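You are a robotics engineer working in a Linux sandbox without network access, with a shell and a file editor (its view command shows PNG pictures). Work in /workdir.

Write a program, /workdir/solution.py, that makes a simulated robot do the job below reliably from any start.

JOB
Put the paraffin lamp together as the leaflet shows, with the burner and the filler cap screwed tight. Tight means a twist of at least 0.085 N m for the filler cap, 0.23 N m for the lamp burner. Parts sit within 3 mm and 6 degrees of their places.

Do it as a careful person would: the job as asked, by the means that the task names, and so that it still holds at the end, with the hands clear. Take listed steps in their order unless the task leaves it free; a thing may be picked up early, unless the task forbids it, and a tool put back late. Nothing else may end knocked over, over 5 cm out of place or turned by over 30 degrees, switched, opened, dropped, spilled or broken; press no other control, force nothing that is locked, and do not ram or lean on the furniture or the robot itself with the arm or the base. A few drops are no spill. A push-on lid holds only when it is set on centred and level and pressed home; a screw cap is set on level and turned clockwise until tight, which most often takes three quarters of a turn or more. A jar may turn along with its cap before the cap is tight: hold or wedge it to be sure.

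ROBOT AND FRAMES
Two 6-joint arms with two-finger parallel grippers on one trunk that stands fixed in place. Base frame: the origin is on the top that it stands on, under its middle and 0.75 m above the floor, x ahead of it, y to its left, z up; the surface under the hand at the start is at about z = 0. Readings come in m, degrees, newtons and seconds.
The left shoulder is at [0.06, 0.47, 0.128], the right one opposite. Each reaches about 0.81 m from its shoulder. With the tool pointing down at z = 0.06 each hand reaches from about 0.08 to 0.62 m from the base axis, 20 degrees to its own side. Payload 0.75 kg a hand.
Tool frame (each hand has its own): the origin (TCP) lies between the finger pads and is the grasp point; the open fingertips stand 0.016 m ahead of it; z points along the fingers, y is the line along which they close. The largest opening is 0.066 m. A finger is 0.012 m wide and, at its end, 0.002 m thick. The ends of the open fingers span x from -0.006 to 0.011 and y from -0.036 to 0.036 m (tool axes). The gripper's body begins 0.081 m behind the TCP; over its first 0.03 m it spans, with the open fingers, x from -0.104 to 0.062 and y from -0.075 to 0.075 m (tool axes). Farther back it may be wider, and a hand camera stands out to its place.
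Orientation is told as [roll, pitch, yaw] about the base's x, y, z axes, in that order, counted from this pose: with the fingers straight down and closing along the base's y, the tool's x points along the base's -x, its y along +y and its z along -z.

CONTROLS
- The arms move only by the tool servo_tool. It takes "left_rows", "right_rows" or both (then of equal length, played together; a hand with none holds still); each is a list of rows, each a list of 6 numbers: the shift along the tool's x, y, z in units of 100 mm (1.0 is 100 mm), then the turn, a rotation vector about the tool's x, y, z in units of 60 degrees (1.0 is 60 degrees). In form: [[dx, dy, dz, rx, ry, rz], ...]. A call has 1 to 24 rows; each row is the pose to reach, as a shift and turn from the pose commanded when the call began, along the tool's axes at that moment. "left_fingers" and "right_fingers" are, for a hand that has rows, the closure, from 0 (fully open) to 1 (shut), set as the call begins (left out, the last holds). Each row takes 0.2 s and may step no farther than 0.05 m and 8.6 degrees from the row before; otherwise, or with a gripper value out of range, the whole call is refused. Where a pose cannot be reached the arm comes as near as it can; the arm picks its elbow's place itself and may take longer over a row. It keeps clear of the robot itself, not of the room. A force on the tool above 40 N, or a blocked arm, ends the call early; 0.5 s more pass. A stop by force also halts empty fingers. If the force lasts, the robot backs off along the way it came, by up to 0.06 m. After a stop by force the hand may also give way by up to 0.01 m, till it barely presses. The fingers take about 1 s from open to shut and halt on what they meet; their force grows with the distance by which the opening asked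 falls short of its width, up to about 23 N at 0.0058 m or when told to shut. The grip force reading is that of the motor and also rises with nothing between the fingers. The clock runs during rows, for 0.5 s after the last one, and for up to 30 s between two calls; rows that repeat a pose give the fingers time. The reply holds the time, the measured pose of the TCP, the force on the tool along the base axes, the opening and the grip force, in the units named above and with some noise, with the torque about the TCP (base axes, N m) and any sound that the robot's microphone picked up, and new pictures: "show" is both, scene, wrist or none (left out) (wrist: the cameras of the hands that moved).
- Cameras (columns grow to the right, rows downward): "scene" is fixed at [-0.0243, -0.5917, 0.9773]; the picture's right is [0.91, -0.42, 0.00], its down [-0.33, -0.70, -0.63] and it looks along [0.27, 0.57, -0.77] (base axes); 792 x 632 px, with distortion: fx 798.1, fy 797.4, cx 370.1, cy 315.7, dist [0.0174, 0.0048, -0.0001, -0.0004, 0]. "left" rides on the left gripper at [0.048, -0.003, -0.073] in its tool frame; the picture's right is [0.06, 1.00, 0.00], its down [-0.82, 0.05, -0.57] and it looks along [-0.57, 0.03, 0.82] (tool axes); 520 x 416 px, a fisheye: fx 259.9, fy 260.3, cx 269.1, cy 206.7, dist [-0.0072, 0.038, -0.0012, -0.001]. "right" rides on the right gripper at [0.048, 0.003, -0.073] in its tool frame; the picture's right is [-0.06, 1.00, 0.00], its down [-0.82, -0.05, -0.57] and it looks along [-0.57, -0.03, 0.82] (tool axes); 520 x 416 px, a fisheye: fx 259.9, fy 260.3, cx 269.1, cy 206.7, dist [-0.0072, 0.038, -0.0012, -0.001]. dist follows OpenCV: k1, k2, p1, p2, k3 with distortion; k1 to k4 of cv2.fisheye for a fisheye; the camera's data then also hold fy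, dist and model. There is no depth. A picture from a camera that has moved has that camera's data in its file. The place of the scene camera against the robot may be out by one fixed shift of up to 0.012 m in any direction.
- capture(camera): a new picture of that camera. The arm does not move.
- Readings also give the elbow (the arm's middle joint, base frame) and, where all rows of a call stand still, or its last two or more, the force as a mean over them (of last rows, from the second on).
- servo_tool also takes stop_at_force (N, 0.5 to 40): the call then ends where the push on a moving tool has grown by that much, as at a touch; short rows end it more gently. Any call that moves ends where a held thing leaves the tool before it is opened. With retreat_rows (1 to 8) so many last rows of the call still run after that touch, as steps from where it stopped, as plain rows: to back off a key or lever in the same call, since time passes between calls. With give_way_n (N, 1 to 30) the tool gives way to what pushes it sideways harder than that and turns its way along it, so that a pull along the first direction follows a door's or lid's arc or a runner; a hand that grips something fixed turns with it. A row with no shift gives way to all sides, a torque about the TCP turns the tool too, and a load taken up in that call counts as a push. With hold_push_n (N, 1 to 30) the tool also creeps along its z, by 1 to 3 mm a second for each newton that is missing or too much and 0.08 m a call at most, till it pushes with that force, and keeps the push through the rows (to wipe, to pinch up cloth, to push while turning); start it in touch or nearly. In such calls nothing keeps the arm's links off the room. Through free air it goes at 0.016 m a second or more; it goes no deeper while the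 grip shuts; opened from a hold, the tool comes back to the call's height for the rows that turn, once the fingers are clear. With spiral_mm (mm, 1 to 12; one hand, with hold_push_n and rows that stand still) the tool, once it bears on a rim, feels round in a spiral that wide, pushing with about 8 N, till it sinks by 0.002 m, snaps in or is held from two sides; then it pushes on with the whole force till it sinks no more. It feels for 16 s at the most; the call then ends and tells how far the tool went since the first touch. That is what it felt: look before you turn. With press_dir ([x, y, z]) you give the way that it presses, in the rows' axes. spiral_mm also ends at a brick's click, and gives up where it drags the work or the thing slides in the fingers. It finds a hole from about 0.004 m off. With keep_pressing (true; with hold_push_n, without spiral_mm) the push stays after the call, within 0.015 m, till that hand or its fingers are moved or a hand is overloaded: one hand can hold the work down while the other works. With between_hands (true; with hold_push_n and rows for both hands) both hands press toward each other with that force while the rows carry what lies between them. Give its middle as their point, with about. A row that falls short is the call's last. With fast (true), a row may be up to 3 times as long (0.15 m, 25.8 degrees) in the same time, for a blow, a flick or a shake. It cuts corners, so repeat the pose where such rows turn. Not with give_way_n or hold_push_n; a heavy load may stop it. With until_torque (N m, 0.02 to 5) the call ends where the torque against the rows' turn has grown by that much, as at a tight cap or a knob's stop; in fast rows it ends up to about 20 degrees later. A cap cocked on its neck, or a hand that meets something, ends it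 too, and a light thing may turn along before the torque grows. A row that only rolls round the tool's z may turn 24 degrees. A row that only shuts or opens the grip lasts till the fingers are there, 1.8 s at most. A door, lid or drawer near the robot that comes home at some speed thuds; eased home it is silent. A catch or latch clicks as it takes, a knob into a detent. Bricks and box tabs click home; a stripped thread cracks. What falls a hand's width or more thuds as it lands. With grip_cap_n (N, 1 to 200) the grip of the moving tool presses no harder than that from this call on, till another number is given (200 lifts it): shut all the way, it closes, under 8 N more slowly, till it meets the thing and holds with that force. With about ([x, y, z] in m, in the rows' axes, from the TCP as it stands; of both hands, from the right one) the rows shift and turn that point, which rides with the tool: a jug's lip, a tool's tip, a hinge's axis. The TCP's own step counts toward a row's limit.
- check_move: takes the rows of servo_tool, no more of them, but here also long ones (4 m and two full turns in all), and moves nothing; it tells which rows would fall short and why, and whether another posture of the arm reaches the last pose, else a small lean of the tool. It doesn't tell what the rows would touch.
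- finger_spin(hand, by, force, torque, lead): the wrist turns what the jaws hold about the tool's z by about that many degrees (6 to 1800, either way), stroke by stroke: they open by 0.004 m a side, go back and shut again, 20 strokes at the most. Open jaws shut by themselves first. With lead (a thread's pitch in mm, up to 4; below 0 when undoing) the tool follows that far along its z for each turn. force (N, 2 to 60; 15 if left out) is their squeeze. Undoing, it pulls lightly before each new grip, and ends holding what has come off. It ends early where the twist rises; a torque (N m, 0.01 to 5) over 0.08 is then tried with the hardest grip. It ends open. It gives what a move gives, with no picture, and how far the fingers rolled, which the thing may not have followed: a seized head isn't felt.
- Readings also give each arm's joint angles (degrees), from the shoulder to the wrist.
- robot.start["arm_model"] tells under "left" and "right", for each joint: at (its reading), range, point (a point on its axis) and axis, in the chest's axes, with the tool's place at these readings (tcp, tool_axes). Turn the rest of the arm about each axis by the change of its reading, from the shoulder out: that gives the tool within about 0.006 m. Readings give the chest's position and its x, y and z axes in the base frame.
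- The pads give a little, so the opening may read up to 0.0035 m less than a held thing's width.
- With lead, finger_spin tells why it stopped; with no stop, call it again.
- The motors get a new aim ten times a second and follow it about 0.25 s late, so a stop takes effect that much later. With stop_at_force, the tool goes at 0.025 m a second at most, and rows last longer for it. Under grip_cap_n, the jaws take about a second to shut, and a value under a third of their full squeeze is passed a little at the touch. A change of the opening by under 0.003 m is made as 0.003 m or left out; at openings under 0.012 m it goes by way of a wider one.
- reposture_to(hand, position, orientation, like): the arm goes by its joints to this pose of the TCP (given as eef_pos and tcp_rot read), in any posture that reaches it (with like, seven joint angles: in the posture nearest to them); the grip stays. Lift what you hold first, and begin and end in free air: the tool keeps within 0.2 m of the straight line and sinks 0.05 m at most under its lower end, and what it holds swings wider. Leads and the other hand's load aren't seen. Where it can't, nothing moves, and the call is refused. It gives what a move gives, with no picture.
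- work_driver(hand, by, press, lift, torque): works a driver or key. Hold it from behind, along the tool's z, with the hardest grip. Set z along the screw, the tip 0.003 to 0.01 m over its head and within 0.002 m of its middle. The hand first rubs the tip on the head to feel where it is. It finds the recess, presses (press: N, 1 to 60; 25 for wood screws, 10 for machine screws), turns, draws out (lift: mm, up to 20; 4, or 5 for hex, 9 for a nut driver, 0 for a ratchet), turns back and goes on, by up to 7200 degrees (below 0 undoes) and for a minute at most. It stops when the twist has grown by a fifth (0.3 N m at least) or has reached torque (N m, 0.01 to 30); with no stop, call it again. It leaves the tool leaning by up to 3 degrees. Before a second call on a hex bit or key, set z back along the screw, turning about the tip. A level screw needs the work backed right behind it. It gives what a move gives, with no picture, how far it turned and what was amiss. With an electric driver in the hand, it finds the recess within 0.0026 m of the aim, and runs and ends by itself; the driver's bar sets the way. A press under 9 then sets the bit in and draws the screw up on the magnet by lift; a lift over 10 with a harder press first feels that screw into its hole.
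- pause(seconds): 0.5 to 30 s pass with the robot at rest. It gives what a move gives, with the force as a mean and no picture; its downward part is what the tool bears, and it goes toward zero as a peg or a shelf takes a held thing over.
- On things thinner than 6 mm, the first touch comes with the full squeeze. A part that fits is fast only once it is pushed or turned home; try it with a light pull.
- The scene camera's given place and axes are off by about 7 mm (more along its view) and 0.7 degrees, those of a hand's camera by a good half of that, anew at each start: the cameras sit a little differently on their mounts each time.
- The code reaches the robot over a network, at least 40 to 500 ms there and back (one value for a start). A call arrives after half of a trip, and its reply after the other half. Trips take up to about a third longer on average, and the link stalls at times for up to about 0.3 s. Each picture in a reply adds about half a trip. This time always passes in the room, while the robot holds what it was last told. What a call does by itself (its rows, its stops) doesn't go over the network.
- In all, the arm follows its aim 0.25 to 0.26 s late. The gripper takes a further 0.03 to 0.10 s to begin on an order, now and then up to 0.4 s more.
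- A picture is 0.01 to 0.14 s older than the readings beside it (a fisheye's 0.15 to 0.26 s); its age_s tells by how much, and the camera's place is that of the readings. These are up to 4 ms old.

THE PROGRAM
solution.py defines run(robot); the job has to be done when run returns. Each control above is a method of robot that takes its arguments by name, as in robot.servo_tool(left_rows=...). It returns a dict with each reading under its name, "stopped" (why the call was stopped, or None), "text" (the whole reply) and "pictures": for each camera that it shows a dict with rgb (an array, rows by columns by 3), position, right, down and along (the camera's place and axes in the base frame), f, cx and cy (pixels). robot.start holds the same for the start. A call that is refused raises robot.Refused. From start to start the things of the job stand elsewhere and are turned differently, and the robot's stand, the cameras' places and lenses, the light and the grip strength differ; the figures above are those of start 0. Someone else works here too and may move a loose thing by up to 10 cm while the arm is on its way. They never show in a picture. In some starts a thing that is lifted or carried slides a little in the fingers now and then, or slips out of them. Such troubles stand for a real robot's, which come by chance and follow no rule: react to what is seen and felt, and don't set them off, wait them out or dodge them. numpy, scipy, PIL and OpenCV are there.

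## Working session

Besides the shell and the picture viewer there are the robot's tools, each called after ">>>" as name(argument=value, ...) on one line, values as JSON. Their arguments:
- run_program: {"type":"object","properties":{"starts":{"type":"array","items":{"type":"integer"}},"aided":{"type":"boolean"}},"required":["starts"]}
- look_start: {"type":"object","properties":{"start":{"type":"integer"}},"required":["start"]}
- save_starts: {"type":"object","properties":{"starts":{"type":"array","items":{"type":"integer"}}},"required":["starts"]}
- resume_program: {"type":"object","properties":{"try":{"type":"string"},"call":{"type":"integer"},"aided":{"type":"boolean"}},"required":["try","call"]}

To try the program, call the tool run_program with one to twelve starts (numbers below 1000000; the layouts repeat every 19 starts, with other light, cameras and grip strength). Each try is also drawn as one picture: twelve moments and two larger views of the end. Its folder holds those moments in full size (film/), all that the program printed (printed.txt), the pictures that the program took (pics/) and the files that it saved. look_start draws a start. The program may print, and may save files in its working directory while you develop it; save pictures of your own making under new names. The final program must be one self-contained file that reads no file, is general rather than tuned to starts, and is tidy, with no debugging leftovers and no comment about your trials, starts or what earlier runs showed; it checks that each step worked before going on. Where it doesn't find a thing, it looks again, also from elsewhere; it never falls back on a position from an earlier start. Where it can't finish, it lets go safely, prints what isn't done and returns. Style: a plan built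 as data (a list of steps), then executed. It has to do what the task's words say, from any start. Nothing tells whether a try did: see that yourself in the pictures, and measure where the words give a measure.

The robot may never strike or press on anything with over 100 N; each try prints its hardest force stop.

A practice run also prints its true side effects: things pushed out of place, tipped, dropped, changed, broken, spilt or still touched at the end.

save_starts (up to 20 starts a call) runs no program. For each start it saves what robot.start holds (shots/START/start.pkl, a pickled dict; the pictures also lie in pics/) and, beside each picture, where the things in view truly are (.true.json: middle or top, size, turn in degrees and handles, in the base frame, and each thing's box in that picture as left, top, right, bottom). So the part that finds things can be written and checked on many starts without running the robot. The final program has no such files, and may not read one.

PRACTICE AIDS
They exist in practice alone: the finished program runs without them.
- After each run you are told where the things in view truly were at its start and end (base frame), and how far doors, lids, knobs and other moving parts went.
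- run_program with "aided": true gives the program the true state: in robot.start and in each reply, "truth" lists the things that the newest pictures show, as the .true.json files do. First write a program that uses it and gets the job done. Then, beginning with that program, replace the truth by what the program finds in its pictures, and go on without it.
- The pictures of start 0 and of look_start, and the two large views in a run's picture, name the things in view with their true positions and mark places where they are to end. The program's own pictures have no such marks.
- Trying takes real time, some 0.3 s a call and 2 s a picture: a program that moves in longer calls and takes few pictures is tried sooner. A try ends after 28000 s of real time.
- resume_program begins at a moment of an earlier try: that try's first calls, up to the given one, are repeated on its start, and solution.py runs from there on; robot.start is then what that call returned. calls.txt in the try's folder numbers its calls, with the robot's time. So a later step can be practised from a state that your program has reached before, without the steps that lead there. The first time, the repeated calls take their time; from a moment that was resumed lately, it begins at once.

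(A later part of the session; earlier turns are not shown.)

```bash
cd /workdir; cat src/10_geom.py src/20_kin.py
```

```text
import numpy as np
import cv2
from scipy import ndimage as ndi
from scipy.spatial import ConvexHull
from scipy.spatial.transform import Rotation

MM = 1e-3
DEG = np.pi / 180
EX, EY, EZ = np.eye(3)
DOWN = np.diag([-1.0, 1.0, -1.0])


# ---------------------------------------------------------------- geometry

def norm(v):
    return np.sqrt(np.square(v).sum(-1))


def unit(v):
    v = np.asarray(v, float)
    return v / (norm(v)[..., None] + 1e-12)


def wrap(a):
    return (a + np.pi) % (2 * np.pi) - np.pi


def rx(a):
    c, s = np.cos(a), np.sin(a)
    return np.array([[1, 0, 0], [0, c, -s], [0, s, c]])


def ry(a):
    c, s = np.cos(a), np.sin(a)
    return np.array([[c, 0, s], [0, 1, 0], [-s, 0, c]])


def rz(a):
    c, s = np.cos(a), np.sin(a)
    return np.array([[c, -s, 0], [s, c, 0], [0, 0, 1]])


def exp(v):
    return cv2.Rodrigues(np.array(v, float))[0]


def log(R):
    return Rotation.from_matrix(R).as_rotvec()


def swing(a, b):
    """The least rotation that turns direction a into direction b."""
    a, b = unit(a), unit(b)
    axis = np.cross(a, b)
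    if norm(axis) < 1e-9:
        axis = np.cross(a, EX if abs(a[0]) < 0.9 else EY) * 1e-9
    return exp(unit(axis * 1e6) * np.arctan2(norm(axis), a @ b))


def angle(a, b):
    return np.arccos(np.clip(unit(a) @ unit(b), -1, 1))


class Pose:
    """A rigid transform: position p and axes R."""

    def __init__(self, p=(0, 0, 0), R=None):
        self.p = np.array(p, float)
        self.R = np.eye(3) if R is None else np.array(R, float)

    def __mul__(self, other):
        return Pose(self.p + self.R @ other.p, self.R @ other.R)

    def __call__(self, points):
        return np.asarray(points, float) @ self.R.T + self.p

    @property
    def z(self):
        return self.R[:, 2]

    def inv(self):
        return Pose(-self.R.T @ self.p, self.R.T)

    def local(self, points):
        return (np.asarray(points, float) - self.p) @ self.R

    def shifted(self, d):
        return Pose(self.p + d, self.R)

    def nudged(self, d):
        """Shifted by d[:3] and turned about its origin by d[3:], in the outer axes."""
        return Pose(self.p + d[:3], exp(d[3:]) @ self.R)

    def to(self, other):
        return np.r_[other.p - self.p, log(other.R @ self.R.T)]


def carried(J, lever):
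    """Shifts and turns (the columns of J) as they move a point at the end of a lever."""
    return np.vstack([J[:3] + np.cross(J[3:].T, lever).T, J[3:]])


def tool_axes(heading, lean=0.0, spin=0.0):
    """Fingers leaning from straight down toward a heading, then rolled about themselves."""
    return rz(heading) @ ry(-lean) @ DOWN @ rz(spin)


# ---------------------------------------------------------------- arm kinematics

UPPER_ARM = np.array([0.05955, 0.0, 0.3])
FOREARM, HAND = 0.3, 0.1997
LOW = np.array([-170, -98, 32, -168, -99, -170]) * DEG
HIGH = np.array([170, 64, 172, 168, 121, 170]) * DEG


class Kinematics:
    """One arm as it is read, and as it truly stands once its errors are estimated.

    The errors are: 6 joint offsets, the base's shift (3) and tilt (2), the camera's shift (3)
    and turn (3) on its mount, 4 sags under gravity, 4 link lengths, and a shift (3) and
    turn (3) of the tool that hold only near the present posture.
    """

    SPREAD = np.r_[np.array([1.5, 1.2, 1.2, 2, 2, 3.5]) * DEG, 6 * MM, 6 * MM, 3 * MM,
                   0.3 * DEG, 0.3 * DEG, [3.5 * MM] * 3, [0.3 * DEG] * 3,
                   np.array([0.08, 0.12, 0.4, 0.4]) * DEG, [0.7 * MM] * 4, [0.6 * MM] * 3, [0.15 * DEG] * 3]
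    PASSING = slice(25, 31)

    def __init__(self, shoulder, signs, mount):
        self.shoulder, self.signs, self.mount = shoulder, signs, mount
        self.errors = np.zeros(len(self.SPREAD))

    def nudge(self, step):
        self.errors = self.errors + step

    def chain(self, q, e=np.zeros(len(SPREAD))):
        """The tool's pose, and a point on and the direction of each joint's axis."""
        q = q * self.signs
        A = rx(e[9]) @ ry(e[10]) @ rz(q[0])
        B = A @ ry(q[1])
        C = B @ ry(q[2])
        D = C @ rz(q[3])
        E = D @ ry(q[4])
        base = self.shoulder + e[6:9]
        elbow = base + B @ (UPPER_ARM + [e[21], 0, e[22]])
        wrist = elbow + C[:, 2] * (FOREARM + e[23])
        axes = np.array([A[:, 2], B[:, 1], C[:, 1], D[:, 2], E[:, 1], E[:, 2]])
        return (Pose(wrist + E[:, 2] * (HAND + e[24]), E @ rz(q[5])),
                np.array([base, base, elbow, wrist, wrist, wrist]), axes * self.signs[:, None])

    def read(self, q):
        return self.chain(q)[0]

    def gravity(self, q):
        """Rough torque of the arm's weight on each joint."""
        tool, at, axes = self.chain(q)
        torque = np.zeros(6)
        for mass, centre, last in ((0.8, (at[1] + at[2]) / 2, 2), (0.75, (at[2] + at[3]) / 2, 3),
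                                   (1.0, (at[3] + tool.p) / 2, 6)):
            arm = centre - at[:last]
            torque[:last] += 9.81 * mass * (arm[:, 0] * axes[:last, 1] - arm[:, 1] * axes[:last, 0])
        return torque

    def true_chain(self, q):
        e = self.errors
        tool, at, axes = self.chain(q + e[:6] + np.r_[0, e[17:21], 0] * self.gravity(q), e)
        return tool.nudged(e[self.PASSING]), at, axes

    def tool(self, q):
        return self.true_chain(q)[0]

    def tool_motion(self, q):
        """The tool's true pose, and how it shifts and turns with each error."""
        tool, at, axes = self.true_chain(q)
        J = np.zeros((6, len(self.errors)))
        J[:3, :6], J[3:, :6] = np.cross(axes, tool.p - at).T, axes.T
        J[:3, 6:9] = np.eye(3)
        J[:3, 9:11], J[3:, 9:11] = np.cross([EX, EY], tool.p - at[0]).T, np.eye(3)[:, :2]
        J[:, 17:21] = J[:, 1:5] * self.gravity(q)[1:5]
        link = rz(q[0] * self.signs[0]) @ ry(q[1])
        J[:3, 21:25] = np.c_[link[:, 0], link[:, 2], unit(at[3] - at[2]), tool.z]
        J[:, self.PASSING] = np.eye(6)
        return tool, J

    def camera_mount(self):
        return self.mount.nudged(self.errors[11:17])

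    def camera_motion(self, q):
        tool, J = self.tool_motion(q)
        camera = tool * self.camera_mount()
        J = carried(J, camera.p - tool.p)
        J[:3, 11:14] = J[3:, 14:17] = tool.R
        return camera, J

    def solve_read(self, pose, near):
        """Joint readings at which the tool reads as this pose, or None."""
        w = pose.p - pose.z * HAND - self.shoulder
        reach, upper = np.hypot(w[0], w[1]), norm(UPPER_ARM)
        c = (w @ w - upper ** 2 - FOREARM ** 2) / (2 * upper * FOREARM)
        if abs(c) >= 1:
            return None
        bend, crank = np.arccos(c), np.arctan2(UPPER_ARM[0], UPPER_ARM[2])
        q0 = np.arctan2(w[1], w[0])
        q1 = np.arctan2(reach, w[2]) - crank - np.arctan2(FOREARM * np.sin(bend), upper + FOREARM * c)
        M = (rz(q0) @ ry(q1 + bend + crank)).T @ pose.R
        q3, q4, q5 = (np.arctan2(M[1, 2], M[0, 2]), np.arccos(np.clip(M[2, 2], -1, 1)),
                      np.arctan2(M[2, 1], -M[2, 0]))
        both = np.array([[q0, q1, bend + crank, q3, q4, q5],
                         [q0, q1, bend + crank, wrap(q3 + np.pi), -q4, wrap(q5 + np.pi)]]) * self.signs
        return both[np.argmin(np.abs(both - near)[:, 3:5].sum(1))]

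    def solve(self, pose, near, slack=0.0):
        """Joint readings that truly put the tool at this pose, or None beyond the limits."""
        q = self.solve_read(pose, near)
        for _ in range(4):
            if q is None:
                return None
            tool = self.tool(q)
            if norm(tool.p - pose.p) + 0.1 * np.abs(tool.R - pose.R).max() < 0.05 * MM:
                break
            q = self.solve_read(pose * tool.inv() * self.read(q), q)
        if q is None or np.any(q < LOW - slack) or np.any(q > HIGH + slack):
            return None
        return q
```

```bash
cd /workdir; cat src/30_shapes.py src/35_robot_shapes.py src/40_view.py
```

```text
# ---------------------------------------------------------------- solids

class Lathe:
    """A solid of revolution about z; its outline (r, z in mm) runs anticlockwise."""

    def __init__(self, tint, outline, at=(0, 0, 0)):
        self.tint, self.at = tint, np.array(at) * MM
        self.P = np.array(outline, float) * MM
        self.D = np.roll(self.P, -1, 0) - self.P
        self.N = unit(self.D[:, ::-1] * [1, -1])
        self.sharp = (self.N * np.roll(self.N, 1, 0)).sum(1) < np.cos(35 * DEG)
        (_, low), (radius, high) = self.P.min(0), self.P.max(0)
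        self.middle, self.size = self.at + [0, 0, (low + high) / 2], np.hypot(radius, (high - low) / 2)
        self.table = None

    def hit(self, o, d, grow=0.0):
        """How far each ray from o goes before it meets the surface."""
        o = o - self.at
        (r0, z0), (dr, dz) = self.P.T, self.D.T
        dz = np.where(np.abs(dz) < 1e-5, 1e-5, dz)
        e, f = r0 + dr / dz * (o[2] - z0), dr / dz * d[:, 2:]
        a = d[:, :1] ** 2 + d[:, 1:2] ** 2 - f * f + 1e-18
        b = o[0] * d[:, :1] + o[1] * d[:, 1:2] - e * f
        disc = b * b - a * (o[0] ** 2 + o[1] ** 2 - e * e)
        root = np.sqrt(np.maximum(disc, 0))
        t = np.stack([-b - root, -b + root]) / a
        u = (o[2] + t * d[:, 2:] - z0) / dz
        return np.where((disc >= 0) & (u >= 0) & (u <= 1) & (t > 0), t, np.inf).min((0, 2))

    def edges(self, o, step):
        """Points and tangents of the creases and limbs that face an eye at o."""
        o = o - self.at
        rho = max(np.hypot(o[0], o[1]), 1e-9)
        where, turn, limb = [], [], []
        for i in np.flatnonzero(self.P[:, 0] > 0):
            (r, z), N = self.P[i], self.N[[i - 1, i]]
            n = int(np.clip(2 * np.pi * r / step, 12, 160))
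            a = (np.arange(n) + 0.5) * 2 * np.pi / n
            front = N[:, :1] * (rho * np.cos(a) - r) + N[:, 1:] * (o[2] - z) > 0
            a = a[(front[0] != front[1]) | (self.sharp[i] & (front[0] | (self.tint == "glass")))]
            where.append(np.full(len(a), float(i)))
            turn.append(a)
            limb.append(np.zeros(len(a), bool))
        for j in np.flatnonzero(self.N[:, 0] > 0.02):
            r, z = self.P[j]
            c = (r - self.N[j, 1] * (o[2] - z) / self.N[j, 0]) / rho
            if abs(c) < 1:
                n = int(max(1, norm(self.D[j]) * rho / np.hypot(rho, o[2] - z) / step))
                where.append(np.tile(j + (np.arange(n) + 0.5) / n, 2))
                turn.append(np.repeat([np.arccos(c), -np.arccos(c)], n))
                limb.append(np.ones(2 * n, bool))
        where, limb = np.concatenate(where), np.concatenate(limb)
        turn = np.concatenate(turn) + np.arctan2(o[1], o[0])
        i = where.astype(int)
        (r, z), along = (self.P[i] + (where - i)[:, None] * self.D[i]).T, unit(self.D[i])
        c, s = np.cos(turn), np.sin(turn)
        T = np.where(limb[:, None], np.c_[along[:, 0] * c, along[:, 0] * s, along[:, 1]], np.c_[-s, c, 0 * c])
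        return np.c_[r * c, r * s, z] + self.at, T

    def surface(self, step):
        points = []
        for p, d in zip(self.P, self.D):
            n = int(norm(d) / step) + 1
            for r, z in p + d * np.arange(n)[:, None] / n:
                a = np.linspace(0, 2 * np.pi, int(2 * np.pi * r / step + 0.9), endpoint=False)
                points.append(np.c_[r * np.cos(a), r * np.sin(a), z + 0 * a])
        return np.vstack(points) + self.at

    def distance(self, X):
        """Signed distance of points from the surface."""
        if self.table is None:
            r, z = np.meshgrid(np.arange(240) * 0.5 * MM, np.arange(-80, 420) * 0.5 * MM, indexing="ij")
            Q = np.stack([r, z], -1)[:, :, None] - self.P
            u = np.clip((Q * self.D).sum(-1) / (self.D ** 2).sum(1), 0, 1)
            gap = norm(Q - u[..., None] * self.D).min(-1)
            v = Q[..., 1] / np.where(self.D[:, 1] == 0, 1e-12, self.D[:, 1])
            inside = ((v >= 0) & (v < 1) & (v * self.D[:, 0] > Q[..., 0])).sum(-1) % 2 == 1
            self.table = np.where(inside, -gap, gap)
        X = X - self.at
        cell = np.c_[np.hypot(X[:, 0], X[:, 1]), X[:, 2] + 40 * MM] / (0.5 * MM)
        i, j = np.clip(np.rint(cell), 0, np.array(self.table.shape) - 1).astype(int).T
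        return self.table[i, j]


class Convex:
    """The convex hull of some corners (mm)."""

    def __init__(self, tint, corners):
        self.tint, self.corners = tint, np.array(corners, float) * MM
        self.hull = ConvexHull(self.corners)
        self.planes = np.unique(self.hull.equations.round(7), axis=0)
        self.middle = (self.corners.min(0) + self.corners.max(0)) / 2
        self.size = norm(self.corners - self.middle).max()

    def hit(self, o, d, grow=0.0):
        inside = grow - (self.planes[:, :3] @ o + self.planes[:, 3])
        rate = d @ self.planes[:, :3].T
        t = inside / np.where(np.abs(rate) < 1e-12, 1e-12, rate)
        enter = np.where(rate < 0, t, -np.inf).max(1)
        leave = np.where(rate < 0, np.inf, t).min(1)
        return np.where((enter < leave) & (enter > 0), enter, np.inf)

    def edges(self, o, step):
        """Points and tangents of the silhouette, clockwise as the eye sees it."""
        front = self.hull.equations @ np.r_[o, 1] > 0
        lines = []
        for face, k in zip(*np.nonzero(front[:, None] & ~front[self.hull.neighbors])):
            a, b = self.corners[np.delete(self.hull.simplices[face], k)]
            lines.append((a, b) if np.cross(a - o, b - o) @ (self.middle - o) > 0 else (b, a))
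        return along_lines(lines, step)

    def surface(self, step):
        points = []
        for a, b, c in self.corners[self.hull.simplices]:
            n = int(max(norm(b - a), norm(c - a), norm(c - b)) / step) + 1
            points += [a + (b - a) * i / n + (c - a) * j / n for i in range(n + 1) for j in range(n + 1 - i)]
        points = np.vstack([self.corners, points])
        thinned = points[np.unique(np.rint(points / step), axis=0, return_index=True)[1]]
        return np.unique(np.vstack([self.corners, thinned]), axis=0)

    def distance(self, X):
        return (X @ self.planes[:, :3].T + self.planes[:, 3]).max(1)


def box(xs, ys, zs, tint="robot"):
    return Convex(tint, [(x, y, z) for x in xs for y in ys for z in zs])


def tube(tint, inner, outer, low, high, at=(0, 0, 0)):
    return Lathe(tint, [(inner, low), (outer, low), (outer, high), (inner, high)], at)


def along_lines(lines, step):
    X, T = [np.zeros((0, 3))], [np.zeros((0, 3))]
    for a, b in lines:
        n = int(norm(b - a) / step)
        X.append(np.linspace(a, b, n + 2)[1:-1])
        T.append(np.tile(unit(b - a), (n, 1)))
    return np.vstack(X), np.vstack(T)


# ---------------------------------------------------------------- the robot's shape

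FINGER = [(-2, 0, 15.5), (7.4, 0, 15.5), (-2, 2.7, 15.5), (7.4, 2.7, 15.5), (-24, 6, -43), (20.5, 6, -43),
          (-24, 27, -43), (20, 27, -43)]
KNUCKLE = [(x, y, z) for x, z in ((-24, -43), (20.5, -43), (-30, -60), (30, -54), (-24, -82), (24, -82))
           for y in (6, 28)]
FINGERS = [(side, Convex("robot", np.array(piece) * [1, side, 1])) for side in (-1, 1) for piece in (FINGER, KNUCKLE)]
FINGER_LINES = np.array([[(-2.0, 0, 15.5), (-25.9, 6.65, -50)], [(-2.0, 0, 15.5), (7.4, 0, 15.5)],
                         [(7.4, 2.65, 15.5), (15.7, 19.6, -25)]]) * MM
PADS = np.array([2.7, 0, 13]) * MM
WIDEST = 66.1 * MM
PALM = [box((-36, 34), (-75, 75), (-122, -81)), box((-106, -36), (-25, 25), (-140, -81)),
        box((30, 64), (-16, 16), (-108, -79)), box((-36, 36), (-36, 36), (-225, -122))]
LINKS = [box((-30, 30), (-40, 40), (-35, 300)), box((-30, 80), (-45, 45), (0, 335)),
         box((-205, 105), (-105, 105), (-128, -105)), box((-65, 65), (-65, 65), (-105, 25))]
POST = [box((-50, 50), (-50, 50), (0, 85)),
        Convex("robot", [(x + back, y, z) for x in (-20, 20) for y in (-20, 20) for back, z in ((0, 85), (-150, 600))])]


def finger_solids(tool, opening):
    return [(solid, tool * Pose([0, side * opening / 2, 0])) for side, solid in FINGERS]


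def link_solids(tool, at, axes):
    """Palm, forearm, upper arm and base, from the joints' points and axes."""
    y, fore, upper = axes[1], unit(at[3] - at[2]), unit(at[2] - at[1])
    upper = exp(y * -np.arctan2(UPPER_ARM[0], UPPER_ARM[2])) @ upper
    poses = [Pose(at[2], np.c_[np.cross(y, fore), y, fore]), Pose(at[1], np.c_[np.cross(y, upper), y, upper]),
             Pose(at[0]), Pose(at[0])]
    return [(solid, tool) for solid in PALM] + list(zip(LINKS, poses))


# ---------------------------------------------------------------- pictures

class View:
    """A picture with its lens and the pose of its camera."""

    def __init__(self, picture):
        self.rgb = np.asarray(picture["rgb"])
        u, _, v = np.linalg.svd(np.array([picture["right"], picture["down"], picture["along"]]).T)
        self.pose = Pose(picture["position"], u @ v)
        self.f = np.array([picture["f"], picture.get("fy", picture["f"])])
        self.c = np.array([picture["cx"], picture["cy"]])
        self.k = np.r_[picture.get("dist", []), np.zeros(5)]
        self.fisheye = picture.get("model") == "fisheye"
        self.size = np.array(self.rgb.shape[1::-1])
        L = np.log(cv2.GaussianBlur(self.rgb.astype(np.float32), (0, 0), 0.7) + 14)
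        self.tones = np.dstack([L.mean(2), L[..., 1] - L[..., 0], L[..., 2] - L[..., 1]])
        self.screens = []

    def project(self, X):
        Y, k = self.pose.local(X), self.k
        if self.fisheye:
            r = np.hypot(Y[..., 0], Y[..., 1]) + 1e-12
            t = np.minimum(np.arctan2(r, Y[..., 2]), 1.6)
            u = t * t
            gain = t * (1 + u * (k[0] + u * (k[1] + u * (k[2] + u * k[3])))) / r
            return Y[..., :2] * gain[..., None] * self.f + self.c
        x, y = (Y[..., i] / np.maximum(Y[..., 2], 1e-3) for i in (0, 1))
        u = np.minimum(x * x + y * y, 2)
        gain = 1 + u * (k[0] + u * (k[1] + u * k[4]))
        return np.stack([x * gain + 2 * k[2] * x * y + k[3] * (u + 2 * x * x),
                         y * gain + k[2] * (u + 2 * y * y) + 2 * k[3] * x * y], -1) * self.f + self.c

    def rays(self, uv):
        d, k = (np.asarray(uv, float) - self.c) / self.f, self.k
        r = norm(d) + 1e-12
        t = np.linspace(0, 1.5, 400)
        if self.fisheye:
            t = np.interp(r, t * np.polyval([k[3], k[2], k[1], k[0], 1], t * t), t)
        else:
            t = np.arctan(np.interp(r, t * np.polyval([k[4], k[1], k[0], 1], t * t), t))
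        return np.concatenate([d * (np.sin(t) / r)[..., None], np.cos(t)[..., None]], -1) @ self.pose.R.T

    def covers(self, uv, rim=3):
        inside = np.all((uv > rim) & (uv < self.size - 1 - rim), -1)
        return inside & (norm((uv - self.c) / self.f) < 1.1)

    def sees(self, X, bodies=(), grow=1.2 * MM):
        """Which points are in the picture and hidden by neither the robot nor these bodies."""
        seen = self.covers(self.project(X))
        o = self.pose.p
        for solid, pose in self.screens + [(b.solid, b.pose) for b in bodies if not b.solid.clear]:
            if not seen.any():
                break
            to = X[seen] - o
            d = unit(to) @ pose.R
            far = solid.hit(pose.local(o), d, grow) if isinstance(solid, Convex) else solid.hit(pose.local(o), d)
            seen[seen] = far > norm(to) - 1.5 * MM
        return seen

    def sample(self, image, uv):
        """Bilinear values of an image at pixels (rows, columns, 2)."""
        return cv2.remap(image, uv.astype(np.float32), None, cv2.INTER_LINEAR, borderMode=cv2.BORDER_REPLICATE)


class Edges:
    """Model edge points in one view, with the picture's contrast along each one's normal."""

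    def __init__(self, view, X, T, reach):
        self.view, self.X = view, X
        self.uv = view.project(X)
        along = unit(view.project(X + T * 1e-5) - self.uv)
        self.n = along[:, ::-1] * [1, -1]
        self.slope = ((view.project(X[:, None] + np.eye(3) * 1e-5) - self.uv[:, None]) * self.n[:, None]).sum(2) * 1e5
        steps = np.arange(-reach - 1, reach + 1.1, 0.5)
        tones = view.sample(view.tones, self.uv[:, None] + self.n[:, None] * steps[:, None])
        self.steps, self.change = steps[2:-2], (tones[:, 4:] - tones[:, :-4]) / 2
        self.strength = norm(self.change * [0.6, 1, 1])

    def jacobian(self, pivot):
        """Pixels along the normal for a shift of the points and their turn about the pivot."""
        return np.c_[self.slope, np.cross(self.X - pivot, self.slope)]

    def nearest(self, sigma, floor=0.02):
        """Offset of the likeliest edge near each point, and its weight."""
        a, b, c = self.strength[:, :-2], self.strength[:, 1:-1], self.strength[:, 2:]
        steps = self.steps[1:-1]
        merit = np.where((b >= a) & (b > c) & (b > floor), np.sqrt(b) * np.exp(-(steps / sigma) ** 2 / 4.5), 0)
        i, j = np.arange(len(b)), merit.argmax(1)
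        a, b, c = a[i, j], b[i, j], c[i, j]
        offset = steps[j] + 0.25 * (a - c) / np.minimum(a - 2 * b + c, -1e-9)
        return offset, (merit[i, j] > 0) * np.minimum(b / (4 * floor), 1) / (1 + (offset / sigma) ** 2) ** 2

    def merit(self, moves, blur, top=0.12):
        """Summed contrast under the points after each of many moves (pixels along the normals)."""
        field = np.minimum(self.strength, top) / top
        field = ndi.gaussian_filter1d(ndi.maximum_filter1d(field, 1 + 2 * int(blur), axis=1), 2 * blur, axis=1)
        at = np.clip(np.rint((moves - self.steps[0]) * 2).astype(int), 0, len(self.steps) - 1)
        return field[np.arange(len(field)), at].sum(1)
```

```bash
cd /workdir; cat dev/x_arm.py dev/x_com.py dev/x_cal0.py; cat mk.sh; cat dev/tags.py dev/vis0.py dev/mont.py dev/lib.py; python3 show_truth.py | head -80
```

```text
import pickle,time
def read_pose(r,h):
    return Pose(r[h+'_eef_pos'],Rotation.from_euler('xyz',r[h+'_tcp_rot'],degrees=True).as_matrix()@DOWN)
def pic_pose(p):
    u,_,v=np.linalg.svd(np.array([p['right'],p['down'],p['along']]).T);return Pose(p['position'],u@v)
def make_kin(start,h):
    m=start['arm_model'][h]
    sg=np.array([-1,1,1,-1,1,-1.]) if m['axis'][0][2]<0 else np.ones(6)
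    return Kinematics(np.array(m['point'][1])+[0,0,.128],sg,read_pose(start,h).inv()*pic_pose(start['pictures'][h]))
def joints(k,r,h):
    q=np.delete(r[h+'_joint angles'],2)*DEG;f=k.solve_read(read_pose(r,h),q)
    return f if f is not None and np.abs(f-q).max()<.4*DEG else q
LOG=[]
class Arm:
    def __init__(s,robot,h):
        s.robot=robot;s.h=h;s.r=robot.start if 'left_eef_pos' in robot.start and robot.start['clock']==0 else robot.pause(seconds=.5);s.kin=make_kin(pickle.load(open('/workdir/shots/0/start.pkl','rb')),h);s.q=joints(s.kin,s.r,h)
        s.cmd=read_pose(s.r,h);s.qc=s.q.copy();s.bias=np.zeros(6);s.dir=np.zeros(6)
    def pose(s): return s.kin.tool(s.q)
    def band(s,q):
        G=s.kin.gravity(q)
        return np.array([0,.15+.13*G[1],.4,0,.6*G[4],0])*DEG,np.array([.16,.25+.1*abs(G[1]),.45,.12,.22,.17])*DEG
    def sync(s):
        T=read_pose(s.r,s.h);rp=[float(x) for x in s.r[s.h+'_tcp_rot']]
        r=s.robot.reposture_to(hand=s.h,position=[float(x) for x in T.p],orientation=rp,like=s.r[s.h+'_joint angles']);s.cmd=T;s.qc=s.q.copy();s.take(r)
    def take(s,r):
        s.r=r;s.q=joints(s.kin,r,s.h);r['cmd']=(s.h,s.qc.copy(),s.q.copy());LOG.append(r)
    def send(s,QC,**k):
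        P=[s.kin.read(q) for q in QC];I=s.cmd.inv()
        rows=[[float(x) for x in np.r_[(I*p).p*10,log((I*p).R)/DEG/60]] for p in P]
        if 'fingers' in k: k[s.h+'_fingers']=k.pop('fingers')
        r=s.robot.servo_tool(**{s.h+'_rows':rows},**k);s.cmd=P[-1];s.qc=QC[-1]
        if r['stopped'] or 'out of reach' in r['text']:
            print('!!',r['stopped'],[l for l in r['text'].split('\n') if 'reach' in l]);s.take(r);s.sync();return r
        s.take(r);return r
    def follow(s,Q,hold=1,learn=True,**k):
        QC=[];prev=s.q.copy();q0=s.q.copy()
        for q in Q:
            m=np.abs(q-prev)>.04*DEG;s.dir[m]=np.sign(q-prev)[m];prev=np.where(m,q,prev)
            b,d=s.band(q);QC.append(q-b-s.bias+d*s.dir)
        QC+=[QC[-1]]*hold
        while len(QC)>24: s.send(QC[:20]);QC=QC[20:]
        r=s.send(QC,**k);r['goal']=Q[-1];r['dir']=s.dir.copy();r['bias']=s.bias.copy()
        if learn and not r['stopped']:
            moved=(s.q-q0)*s.dir>.12*DEG
            s.bias+=np.where(moved,.6,.25)*np.clip(s.q-Q[-1],-.5*DEG,.5*DEG)
        return r
    def line(s,T,v=.03,w=6,**k):
        A=s.pose();d=A.to(T);n=int(max(1,np.ceil(norm(d[:3])/v),np.ceil(norm(d[3:])/DEG/w)));Q=[];q=s.q
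        ts=list(np.arange(1,n+1)/n)
        if n>1 and v>.01: ts=ts[:-1]+[1-.35/n,1-.1/n,1]
        for t in ts:
            q=s.kin.solve(A.nudged(d*t),q)
            if q is None: print('infeasible',s.h,T.p);return None
            Q.append(q)
        return s.follow(Q,**k)
    def settle(s,T,tol=.5*MM,n=3):
        e=[]
        for _ in range(n):
            e.append(norm(s.pose().p-T.p))
            if e[-1]<tol: break
            s.line(T)
        print('settle',np.round(np.array(e+[norm(s.pose().p-T.p)])*1e3,1))
    def grip(s,f,n=5,**k): return s.send([s.qc]*n,fingers=f,**k)
    def shot(s,tag):
        r=s.robot.capture(camera=s.h);r['tag']=tag;r['shot']={a.h:(a.q.copy(),a.r[a.h+'_opening']) for a in ARMS};LOG.append(r);return r
ARMS=[]
def look_pose(A,target,head,pitch,dist,up=10):
    d=rz(head*DEG)@ry(pitch*DEG)@EX
    R=tool_axes(head*DEG,(55-pitch+up)*DEG)
    m=A.kin.camera_mount();return Pose(np.array(target)-d*dist-R@m.p,R)
def setup(robot):
    L=Arm(robot,'left');R=Arm(robot,'right');ARMS.extend([L,R])
    for A in ARMS: A.kin.errors=np.array(CAL0[A.h]);A.sync()
    return L,R
def az(A,p): return np.arctan2(*(np.array(p)-A.kin.shoulder)[1::-1])
def tru(r,name):
    t=[t for t in r.get('truth',[]) if name in t['name']]
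    return t and {k:t[0][k] for k in ('centre','yaw','tilt','foot_top_z')}
def rep(A,tag=''):
    r=A.r;h=A.h;T=A.pose()
    print(tag,'t',r['clock'],'p',np.round(T.p*1e3,1),'lag',np.round((A.qc-A.q)/DEG,1)[:5],np.round((A.qc-A.q)[5]/DEG,2),'F',r.get(h+'_mean force',r[h+'_ft_force']),'M',r[h+'_moment'],'op',r[h+'_opening'],r[h+'_gripper_force'],'j6 %.1f'%(A.q[5]/DEG),r['stopped'] or '',[l for l in r['text'].split('\n') if not l.startswith(('left_','right_','chest','clock')) and 'joints allow' not in l])
def pick(A,top,dz,cap,spin=0,hi=.21,op=0):
    G=Pose(np.array(top)-[0,0,dz],tool_axes(az(A,top),0,spin*DEG))
    H=Pose([top[0],top[1],hi],G.R)
    if A.line(H,fingers=op) is None: A.line(Pose(H.p,tool_axes(az(A,top),20*DEG,spin*DEG)),fingers=op)
    P=G.shifted([0,0,dz+.025]);A.line(P);A.settle(P)
    A.line(G,v=.008,learn=False);A.settle(G)
    A.grip(1,8,grip_cap_n=cap);rep(A,'gripped');T=A.pose()
    A.line(G.shifted([0,0,.03]),v=.01)
    if A.line(H) is None: A.line(Pose(H.p,tool_axes(az(A,top),20*DEG,spin*DEG)))
    return T
def run(robot):
    np.set_printoptions(suppress=True,linewidth=200)
    try: go(robot)
    finally: pickle.dump(LOG,open('log.pkl','wb'))
import pickle
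def roll(A,by,step=8,hold=1,**k):
    n=int(np.ceil(abs(by)/step));q0=A.qc.copy()
    return A.send([q0+np.eye(6)[5]*-by*DEG*(i+1)/n for i in range(n)]+[q0+np.eye(6)[5]*-by*DEG]*hold,**k)
def put(A,G,hi=.21,op=0):
    H=Pose([G.p[0],G.p[1],hi],G.R)
    if A.line(H) is None: A.line(Pose(H.p,tool_axes(az(A,G.p),20*DEG,0)))
    A.line(G.shifted([0,0,.015]));A.line(G.shifted([0,0,-.001]),v=.004,learn=False);A.grip(op);A.line(G.shifted([0,0,.04]),v=.01)
    if A.line(H) is None: A.line(Pose(H.p,tool_axes(az(A,G.p),20*DEG,0)))
KJ=np.array([2.5,4,5.5,1.2,2,.25])/DEG
def push(A,F,n=4,q=None):
    q=A.q if q is None else q
    T,at,ax=A.kin.chain(q);tau=np.cross(ax,T.p-at)@np.array([0,0,-F]);b,d=A.band(q)
    qc=q-b-A.bias+tau/KJ+d*np.clip(tau/.5,-1,1);qc[5]=A.qc[5];q0=A.qc.copy()
    return A.send([q0+(qc-q0)*min(1,(i+1)/n) for i in range(n+2)])
TIP=np.array([2.7,0,13])*MM
def at_tip(p,R): return Pose(np.array(p)-R@TIP,R)
def lpick(A,p,R,cap,op=0,up=.12):
    G=at_tip(p,R);A.line(G.shifted([0,0,up]),fingers=op);P=G.shifted(-G.z*.03);A.line(P);A.settle(P)
    A.line(G,v=.008,learn=False);A.settle(G);A.shot('around')
    A.grip(1,8,grip_cap_n=cap);rep(A,'gripped');T=A.pose()
    A.line(G.shifted([0,0,.03]),v=.01);A.shot('lifted');A.line(G.shifted([0,0,up]));return T
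def lower(A,B,T,name,dzs):
    A.line(T.shifted([0,0,.015]));A.line(T.shifted([0,0,.004]),v=.01);A.settle(T.shifted([0,0,.004]));rep(A,'over');r=B.shot(name+' over');print(tru(r,name));A.shot(name+' own')
    for dz in dzs:
        A.line(T.shifted([0,0,dz*MM]),v=.003,learn=False,hold=2);rep(A,'dz%d'%dz);r=B.shot(name+' dz%d'%dz);print(tru(r,name))
CAL0={'left': [5.6345e-05, 0.0031051, -0.012252, 0.00068984, -0.0080015, 0.050729, -0.0052272, 0.00091717, 0.000774, 0.0015709, -0.0044476, -0.0032188, -0.00064111, 0.0016915, -0.0015503, 0.0025011, -0.00046051, 0.00010677, 0.00082398, -0.00044633, -0.00076822, 0.00017166, 0.00063079, 0.00084167], 'right': [0.00082409, 0.009535, 0.0016049, -0.0055293, 0.0039209, 0.037423, -0.00083982, -0.0010412, 0.0028401, 0.0025433, -0.0069101, 0.00059639, 0.0017464, -0.0037613, 0.0037663, -0.00076088, 3.4061e-05, -0.00022465, -0.00087223, 0.0038266, 0.0028362, 6.7651e-05, 0.00025766, 0.00044033]}
#!/bin/sh
cd /workdir; cat old/src1/10_geom.py old/src1/20_kin.py dev/x_arm.py dev/x_cal0.py dev/x_com.py dev/$1.py > solution.py
import pickle,sys,cv2,numpy as np,glob,re
from mont import mont
run=glob.glob(f'/workdir/runs/{sys.argv[1]}*')[0];pat=sys.argv[2]
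a=sys.argv[3:];cols=int(a[0]) if a else 4;sc=float(a[1]) if len(a)>1 else .8;crop=eval(a[2]) if len(a)>2 else None
l=[r for r in pickle.load(open(run+'/log.pkl','rb')) if 'tag' in r];P=[]
for i,r in enumerate(l):
    if re.search(pat,r['tag']):
        im=list(r['pictures'].values())[0]['rgb'][::-1,::-1,::-1]
        if crop: im=im[crop[1]:crop[3],crop[0]:crop[2]]
        im=cv2.resize(np.uint8(255*(im/255)**.75),None,fx=sc,fy=sc,interpolation=cv2.INTER_CUBIC);cv2.putText(im,f"{i} {r['tag']}",(3,14),0,.5,(0,255,255));P.append(im)
mont(P,'/workdir/tmp/a.png',cols)
from kin import *
class Cam:
    def __init__(s,pic):
        s.rgb=pic['rgb'];s.p=np.array(pic['position'],float);u,_,v=np.linalg.svd(camR(pic));s.R=u@v
        s.f=np.array([pic['f'],pic['fy']]);s.c=np.array([pic['cx'],pic['cy']]);s.k=np.array(pic['dist']);s.fish=pic['model']=='fisheye'
    def proj(s,X,p=None,R=None):
        Y=(X-(s.p if p is None else p))@(s.R if R is None else R)
        k=s.k
        if s.fish:
            r=np.hypot(Y[...,0],Y[...,1])+1e-12;t=np.arctan2(r,Y[...,2]);t=np.minimum(t,1.6);t2=t*t
            g=t*(1+t2*(k[0]+t2*(k[1]+t2*(k[2]+t2*k[3]))))/r
            return Y[...,:2]*g[...,None]*s.f+s.c
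        z=np.maximum(Y[...,2],1e-3);x=Y[...,0]/z;y=Y[...,1]/z;r2=np.minimum(x*x+y*y,4);g=1+r2*(k[0]+r2*(k[1]+r2*k[4]))
        return np.stack([x*g+2*k[2]*x*y+k[3]*(r2+2*x*x),y*g+k[2]*(r2+2*y*y)+2*k[3]*x*y],-1)*s.f+s.c
    def ray(s,uv):
        d=(np.asarray(uv,float)-s.c)/s.f;k=s.k;r=np.linalg.norm(d,axis=-1)+1e-12
        t=r.copy()
        if s.fish:
            for _ in range(12):
                t2=t*t;t=t-(t*(1+t2*(k[0]+t2*(k[1]+t2*(k[2]+t2*k[3]))))-r)/(1+t2*(3*k[0]+t2*(5*k[1]+t2*(7*k[2]+9*t2*k[3]))))
        else:
            for _ in range(8): t=r/(1+t*t*(k[0]+t*t*k[1]))
            t=np.arctan(t)
        return np.concatenate([d*(np.sin(t)/r)[...,None],np.cos(t)[...,None]],-1)@s.R.T
def draw(im,uv,col=(255,0,0),sc=1,r=1):
    for a in np.reshape(uv,(-1,2)):
        if np.isfinite(a).all() and abs(a).max()<3000: cv2.circle(im,(int(((a[0]+.5)*sc-.5)*16),int(((a[1]+.5)*sc-.5)*16)),int(r*16),col,-1,cv2.LINE_AA,4)
def circle(c,r,n=60,R=np.eye(3)):
    a=np.linspace(0,2*np.pi,n,endpoint=False);return np.array(c)+r*np.c_[np.cos(a),np.sin(a),0*a]@R.T
def boardpts(cx,cy,n=150):
    C=np.array([[-.15,-.37],[.15,-.37],[.15,.37],[-.15,.37],[-.15,-.37]])+[cx,cy]
    return np.vstack([np.c_[np.linspace(a,b,int(np.linalg.norm(b-a)*n)),np.full(int(np.linalg.norm(b-a)*n),.012)] for a,b in zip(C,C[1:])])
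import cv2,sys,numpy as np
def mont(files,out,cols=3,scale=1.0,rot=False,gamma=1.0):
    ims=[]
    for f in files:
        i=cv2.imread(f) if isinstance(f,str) else f
        if rot: i=i[::-1,::-1].copy()
        if gamma!=1: i=(255*(i/255.)**gamma).astype(np.uint8)
        i=cv2.resize(i,None,fx=scale,fy=scale,interpolation=cv2.INTER_CUBIC if scale>1 else cv2.INTER_AREA)
        if isinstance(f,str): cv2.putText(i,f.split('/')[-1],(3,14),0,0.5,(0,255,255),1)
        ims.append(i)
    H=max(i.shape[0] for i in ims);W=max(i.shape[1] for i in ims)
    ims=[np.pad(i,((0,H-i.shape[0]),(0,W-i.shape[1]),(0,0))) for i in ims]
    while len(ims)%cols: ims.append(np.zeros_like(ims[0]))
    cv2.imwrite(out,np.vstack([np.hstack(ims[k:k+cols]) for k in range(0,len(ims),cols)]))
if __name__=='__main__':
    import argparse
    a=argparse.ArgumentParser();a.add_argument('out');a.add_argument('files',nargs='+');a.add_argument('-c',type=int,default=3);a.add_argument('-s',type=float,default=1);a.add_argument('-r',action='store_true');a.add_argument('-g',type=float,default=1)
    a=a.parse_args();mont(a.files,a.out,a.c,a.s,a.r,a.g)
import glob,json
for f in ['old/src1/10_geom.py','old/src1/20_kin.py','old/src1/30_shapes.py','old/src1/35_robot_shapes.py','old/src1/40_view.py','dev/x_arm.py','dev/x_cal0.py']: exec(compile(open('/workdir/'+f).read(),f,'exec'))
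from mont import mont
from vis0 import draw
np.set_printoptions(precision=2,suppress=True,linewidth=200)
def start(s): return pickle.load(open(f'/workdir/shots/{s}/start.pkl','rb'))
0 font 0.29,0.09,0.012 | cap 0.22,0.42,0.012 | wick 0.22,0.33,0.012 | burn 0.25,-0.05,0.012 | spre 0.38,-0.26,0.012 | ring 0.43,-0.09,0.012 | chim 0.14,0.31,0.000 | shad 0.38,0.36,0.012
      cam [-0.0243 -0.5917  0.9773] 798 L [0.3001, 0.2926, 0.3236] R [0.3003, -0.4698, 0.3263] [] (416, 520, 3) 259.9
1 font 0.29,0.04,0.012 | cap 0.25,0.24,0.012 | wick 0.15,-0.04,0.000 | burn 0.31,-0.27,0.012 | spre 0.48,-0.05,0.000 | ring 0.47,-0.18,0.012 | chim 0.43,0.15,0.012 | shad 0.35,0.40,0.012
      cam [-0.2087  0.8605  1.1709] 888 L [0.2774, 0.0855, 0.2842] R [0.269, -0.1077, 0.2843] [] (416, 520, 3) 259.9
2 font 0.29,0.04,0.012 | cap 0.15,0.28,0.000 | wick 0.42,-0.01,0.012 | burn 0.15,0.18,-0.007 T18 | spre 0.40,-0.12,0.012 | ring 0.37,-0.26,0.012 | chim 0.06,0.11,-0.017 T96 | shad 0.38,0.31,0.012
      cam [-0.2999  1.0151  1.5229] 888 L [0.2856, 0.2099, 0.2856] R [0.2836, -0.0626, 0.2834] [] (416, 520, 3) 259.9
3 font 0.29,0.04,0.012 | cap 0.40,0.14,0.012 | wick 0.14,0.32,-0.004 T90 | burn 0.49,-0.08,-0.004 T19 | spre 0.37,-0.12,0.012 | ring 0.40,-0.26,0.012 | chim 0.21,0.18,0.012 | shad 0.36,0.32,0.012
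      cam [-0.4461 -1.2902  1.2098] 888 L [0.2947, 0.1973, 0.2852] R [0.3008, -0.4699, 0.3261] [] (416, 520, 3) 259.9
4 font 0.29,0.04,0.012 | cap 0.13,0.23,0.000 T180 | wick 0.45,-0.01,0.012 | burn 0.26,-0.11,0.012 | spre 0.15,-0.05,0.000 | ring 0.43,-0.20,0.012 | chim 0.21,0.37,0.012 | shad 0.35,0.33,0.012
      cam [-0.6859  0.757   1.3568] 888 L [0.3192, 0.1551, 0.2847] R [0.3264, -0.1382, 0.2843] [] (416, 520, 3) 259.9
5 font 0.29,0.04,0.012 | cap 0.21,0.30,0.012 | wick 0.22,0.36,0.012 | burn 0.15,-0.27,-0.009 T22 | spre 0.43,-0.14,0.012 | ring 0.39,-0.29,0.012 | chim 0.60,0.01,-0.008 T96 | shad 0.38,0.31,0.012
      cam [0.0105 0.6166 0.8795] 663 L [0.3242, 0.1439, 0.2844] R [0.2786, -0.0811, 0.2836] [] (416, 520, 3) 259.9
6 font 0.29,0.04,0.012 | cap 0.14,0.04,0.000 | wick 0.20,0.22,0.012 | burn 0.43,-0.09,0.012 | spre 0.26,-0.09,0.012 | ring 0.42,-0.25,0.012 | chim 0.42,0.17,0.012 | shad 0.30,0.39,0.012
      cam [-0.1198  0.7121  0.8034] 844 L [0.293, 0.2002, 0.2851] R [0.2872, -0.0437, 0.2834] [] (416, 520, 3) 259.9
7 font 0.29,0.04,0.012 | cap 0.18,0.02,0.012 | wick 0.35,0.18,0.012 | burn 0.20,-0.26,0.012 | spre 0.07,0.09,-0.002 T90 | ring 0.45,-0.14,0.012 | chim 0.43,0.17,0.012 | shad 0.38,0.40,0.012
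      cam [-0.2643 -0.4065  0.7798] 742 L [0.3043, 0.182, 0.2844] R [0.273, -0.0985, 0.2836] [] (416, 520, 3) 259.9
8 font 0.29,0.04,0.012 | cap 0.26,0.19,0.012 | wick 0.19,0.24,0.012 | burn 0.49,-0.09,-0.007 T20 | spre 0.22,-0.27,0.012 | ring 0.47,-0.27,0.012 | chim 0.43,0.11,0.012 | shad 0.35,0.32,0.012
      cam [-0.2556 -0.9833  0.8892] 888 L [0.2967, 0.1945, 0.2856] R [0.2791, -0.0797, 0.2835] [] (416, 520, 3) 259.9
9 font 0.29,0.04,0.012 | cap 0.40,0.08,0.012 | wick 0.14,0.19,0.000 | burn 0.24,-0.30,0.012 | spre 0.42,-0.31,0.012 | ring 0.45,-0.17,0.012 | chim 0.23,0.29,0.012 | shad 0.39,0.25,0.012
      cam [-0.3662  0.85    1.0503] 888 L [0.2677, 0.1118, 0.2846] R [0.3196, -0.1531, 0.2847] [] (416, 520, 3) 259.9
10 font 0.29,0.09,0.012 | cap 0.18,0.18,0.012 | wick 0.14,0.24,0.000 | burn 0.15,0.06,-0.005 T19 | spre 0.42,0.10,0.012 | ring 0.42,-0.20,0.012 | chim 0.59,0.00,-0.008 T96 | shad 0.35,0.35,0.012
      cam [-0.1739  0.5149  0.9619] 740 L [0.3421, 0.3818, 0.2858] R [0.3005, -0.4698, 0.3259] [] (416, 520, 3) 259.9
11 font 0.29,0.04,0.012 | cap 0.19,0.14,0.012 | wick 0.23,0.39,0.012 | burn 0.18,-0.13,0.012 | spre 0.29,-0.27,0.012 | ring 0.41,-0.27,0.012 | chim 0.39,0.23,0.012 | shad 0.26,0.27,0.012
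      cam [-0.0913 -0.6241  0.8295] 798 L [0.2989, 0.1902, 0.2851] R [0.2861, -0.0499, 0.2834] [] (416, 520, 3) 259.9
12 font 0.29,0.04,0.012 | cap 0.41,0.10,0.012 | wick 0.13,-0.07,-0.007 T90 | burn 0.15,-0.24,-0.006 T19 | spre 0.32,-0.09,0.012 | ring 0.44,-0.17,0.012 | chim 0.14,0.26,0.000 | shad 0.34,0.29,0.012
      cam [0.0169 0.2968 1.0972] 652 L [0.281, 0.0734, 0.2835] R [0.2903, -0.2017, 0.2855] [] (416, 520, 3) 259.9
13 font 0.29,0.04,0.012 | cap 0.19,0.37,0.012 | wick 0.12,-0.04,-0.006 T90 | burn 0.17,0.18,0.012 | spre 0.18,-0.18,0.012 | ring 0.47,-0.10,0.012 | chim 0.43,0.04,0.012 | shad 0.33,0.38,0.012
      cam [-0.2402 -0.6263  0.861 ] 820 L [0.3306, 0.3532, 0.2859] R [0.3004, -0.4699, 0.3259] [] (416, 520, 3) 259.9
14 font 0.29,0.09,0.012 | cap 0.18,0.06,0.012 | wick 0.19,0.38,0.012 | burn 0.23,-0.07,0.012 | spre 0.42,-0.26,0.012 | ring 0.41,-0.10,0.012 | chim 0.24,0.27,0.012 | shad 0.38,0.36,0.012
      cam [-0.654 -1.058  1.305] 888 L [0.3131, 0.2787, 0.2857] R [0.3006, -0.4699, 0.3259] [] (416, 520, 3) 259.9
15 font 0.29,0.09,0.012 | cap 0.25,0.39,0.012 | wick 0.33,-0.06,0.012 | burn 0.15,0.22,-0.007 T22 | spre 0.19,-0.03,0.012 | ring 0.46,-0.09,0.012 | chim 0.39,0.23,0.012 | shad 0.38,0.45,0.012
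      cam [-0.1179 -0.4333  1.0142] 888 L [0.3767, 0.4226, 0.2859] R [0.3007, -0.4697, 0.3267] [] (416, 520, 3) 259.9
16 font 0.29,0.04,0.012 | cap 0.42,0.28,0.012 | wick 0.12,0.16,-0.002 T90 | burn 0.27,-0.26,0.012 | spre 0.41,-0.09,0.012 | ring 0.43,-0.23,0.012 | chim 0.36,0.20,0.012 | shad 0.35,0.40,0.012
      cam [-0.4273  1.0522  1.4701] 888 L [0.3188, 0.1558, 0.2851] R [0.2708, -0.1046, 0.2842] [] (416, 520, 3) 259.9
17 font 0.29,0.09,0.012 | cap 0.14,0.12,0.000 T180 | wick 0.27,0.36,0.012 | burn 0.32,-0.11,0.012 | spre 0.46,0.04,0.012 | ring 0.48,-0.17,-0.018 T17 | chim 0.06,0.12,-0.017 T96 | shad 0.38,0.36,0.012
      cam [-0.6106  1.0232  1.3501] 888 L [0.3323, 0.2548, 0.285] R [0.3005, -0.4699, 0.3267] [] (416, 520, 3) 259.9
18 font 0.29,0.04,0.012 | cap 0.15,0.23,0.000 | wick 0.41,0.08,0.012 | burn 0.14,0.07,0.000 | spre 0.15,-0.08,0.000 | ring 0.45,-0.23,0.012 | chim 0.26,0.21,0.012 | shad 0.38,0.31,0.012
      cam [-0.2122 -0.5567  0.8191] 769 L [0.29, 0.2042, 0.2855] R [0.2853, -0.0522, 0.2837] [] (416, 520, 3) 259.9
```

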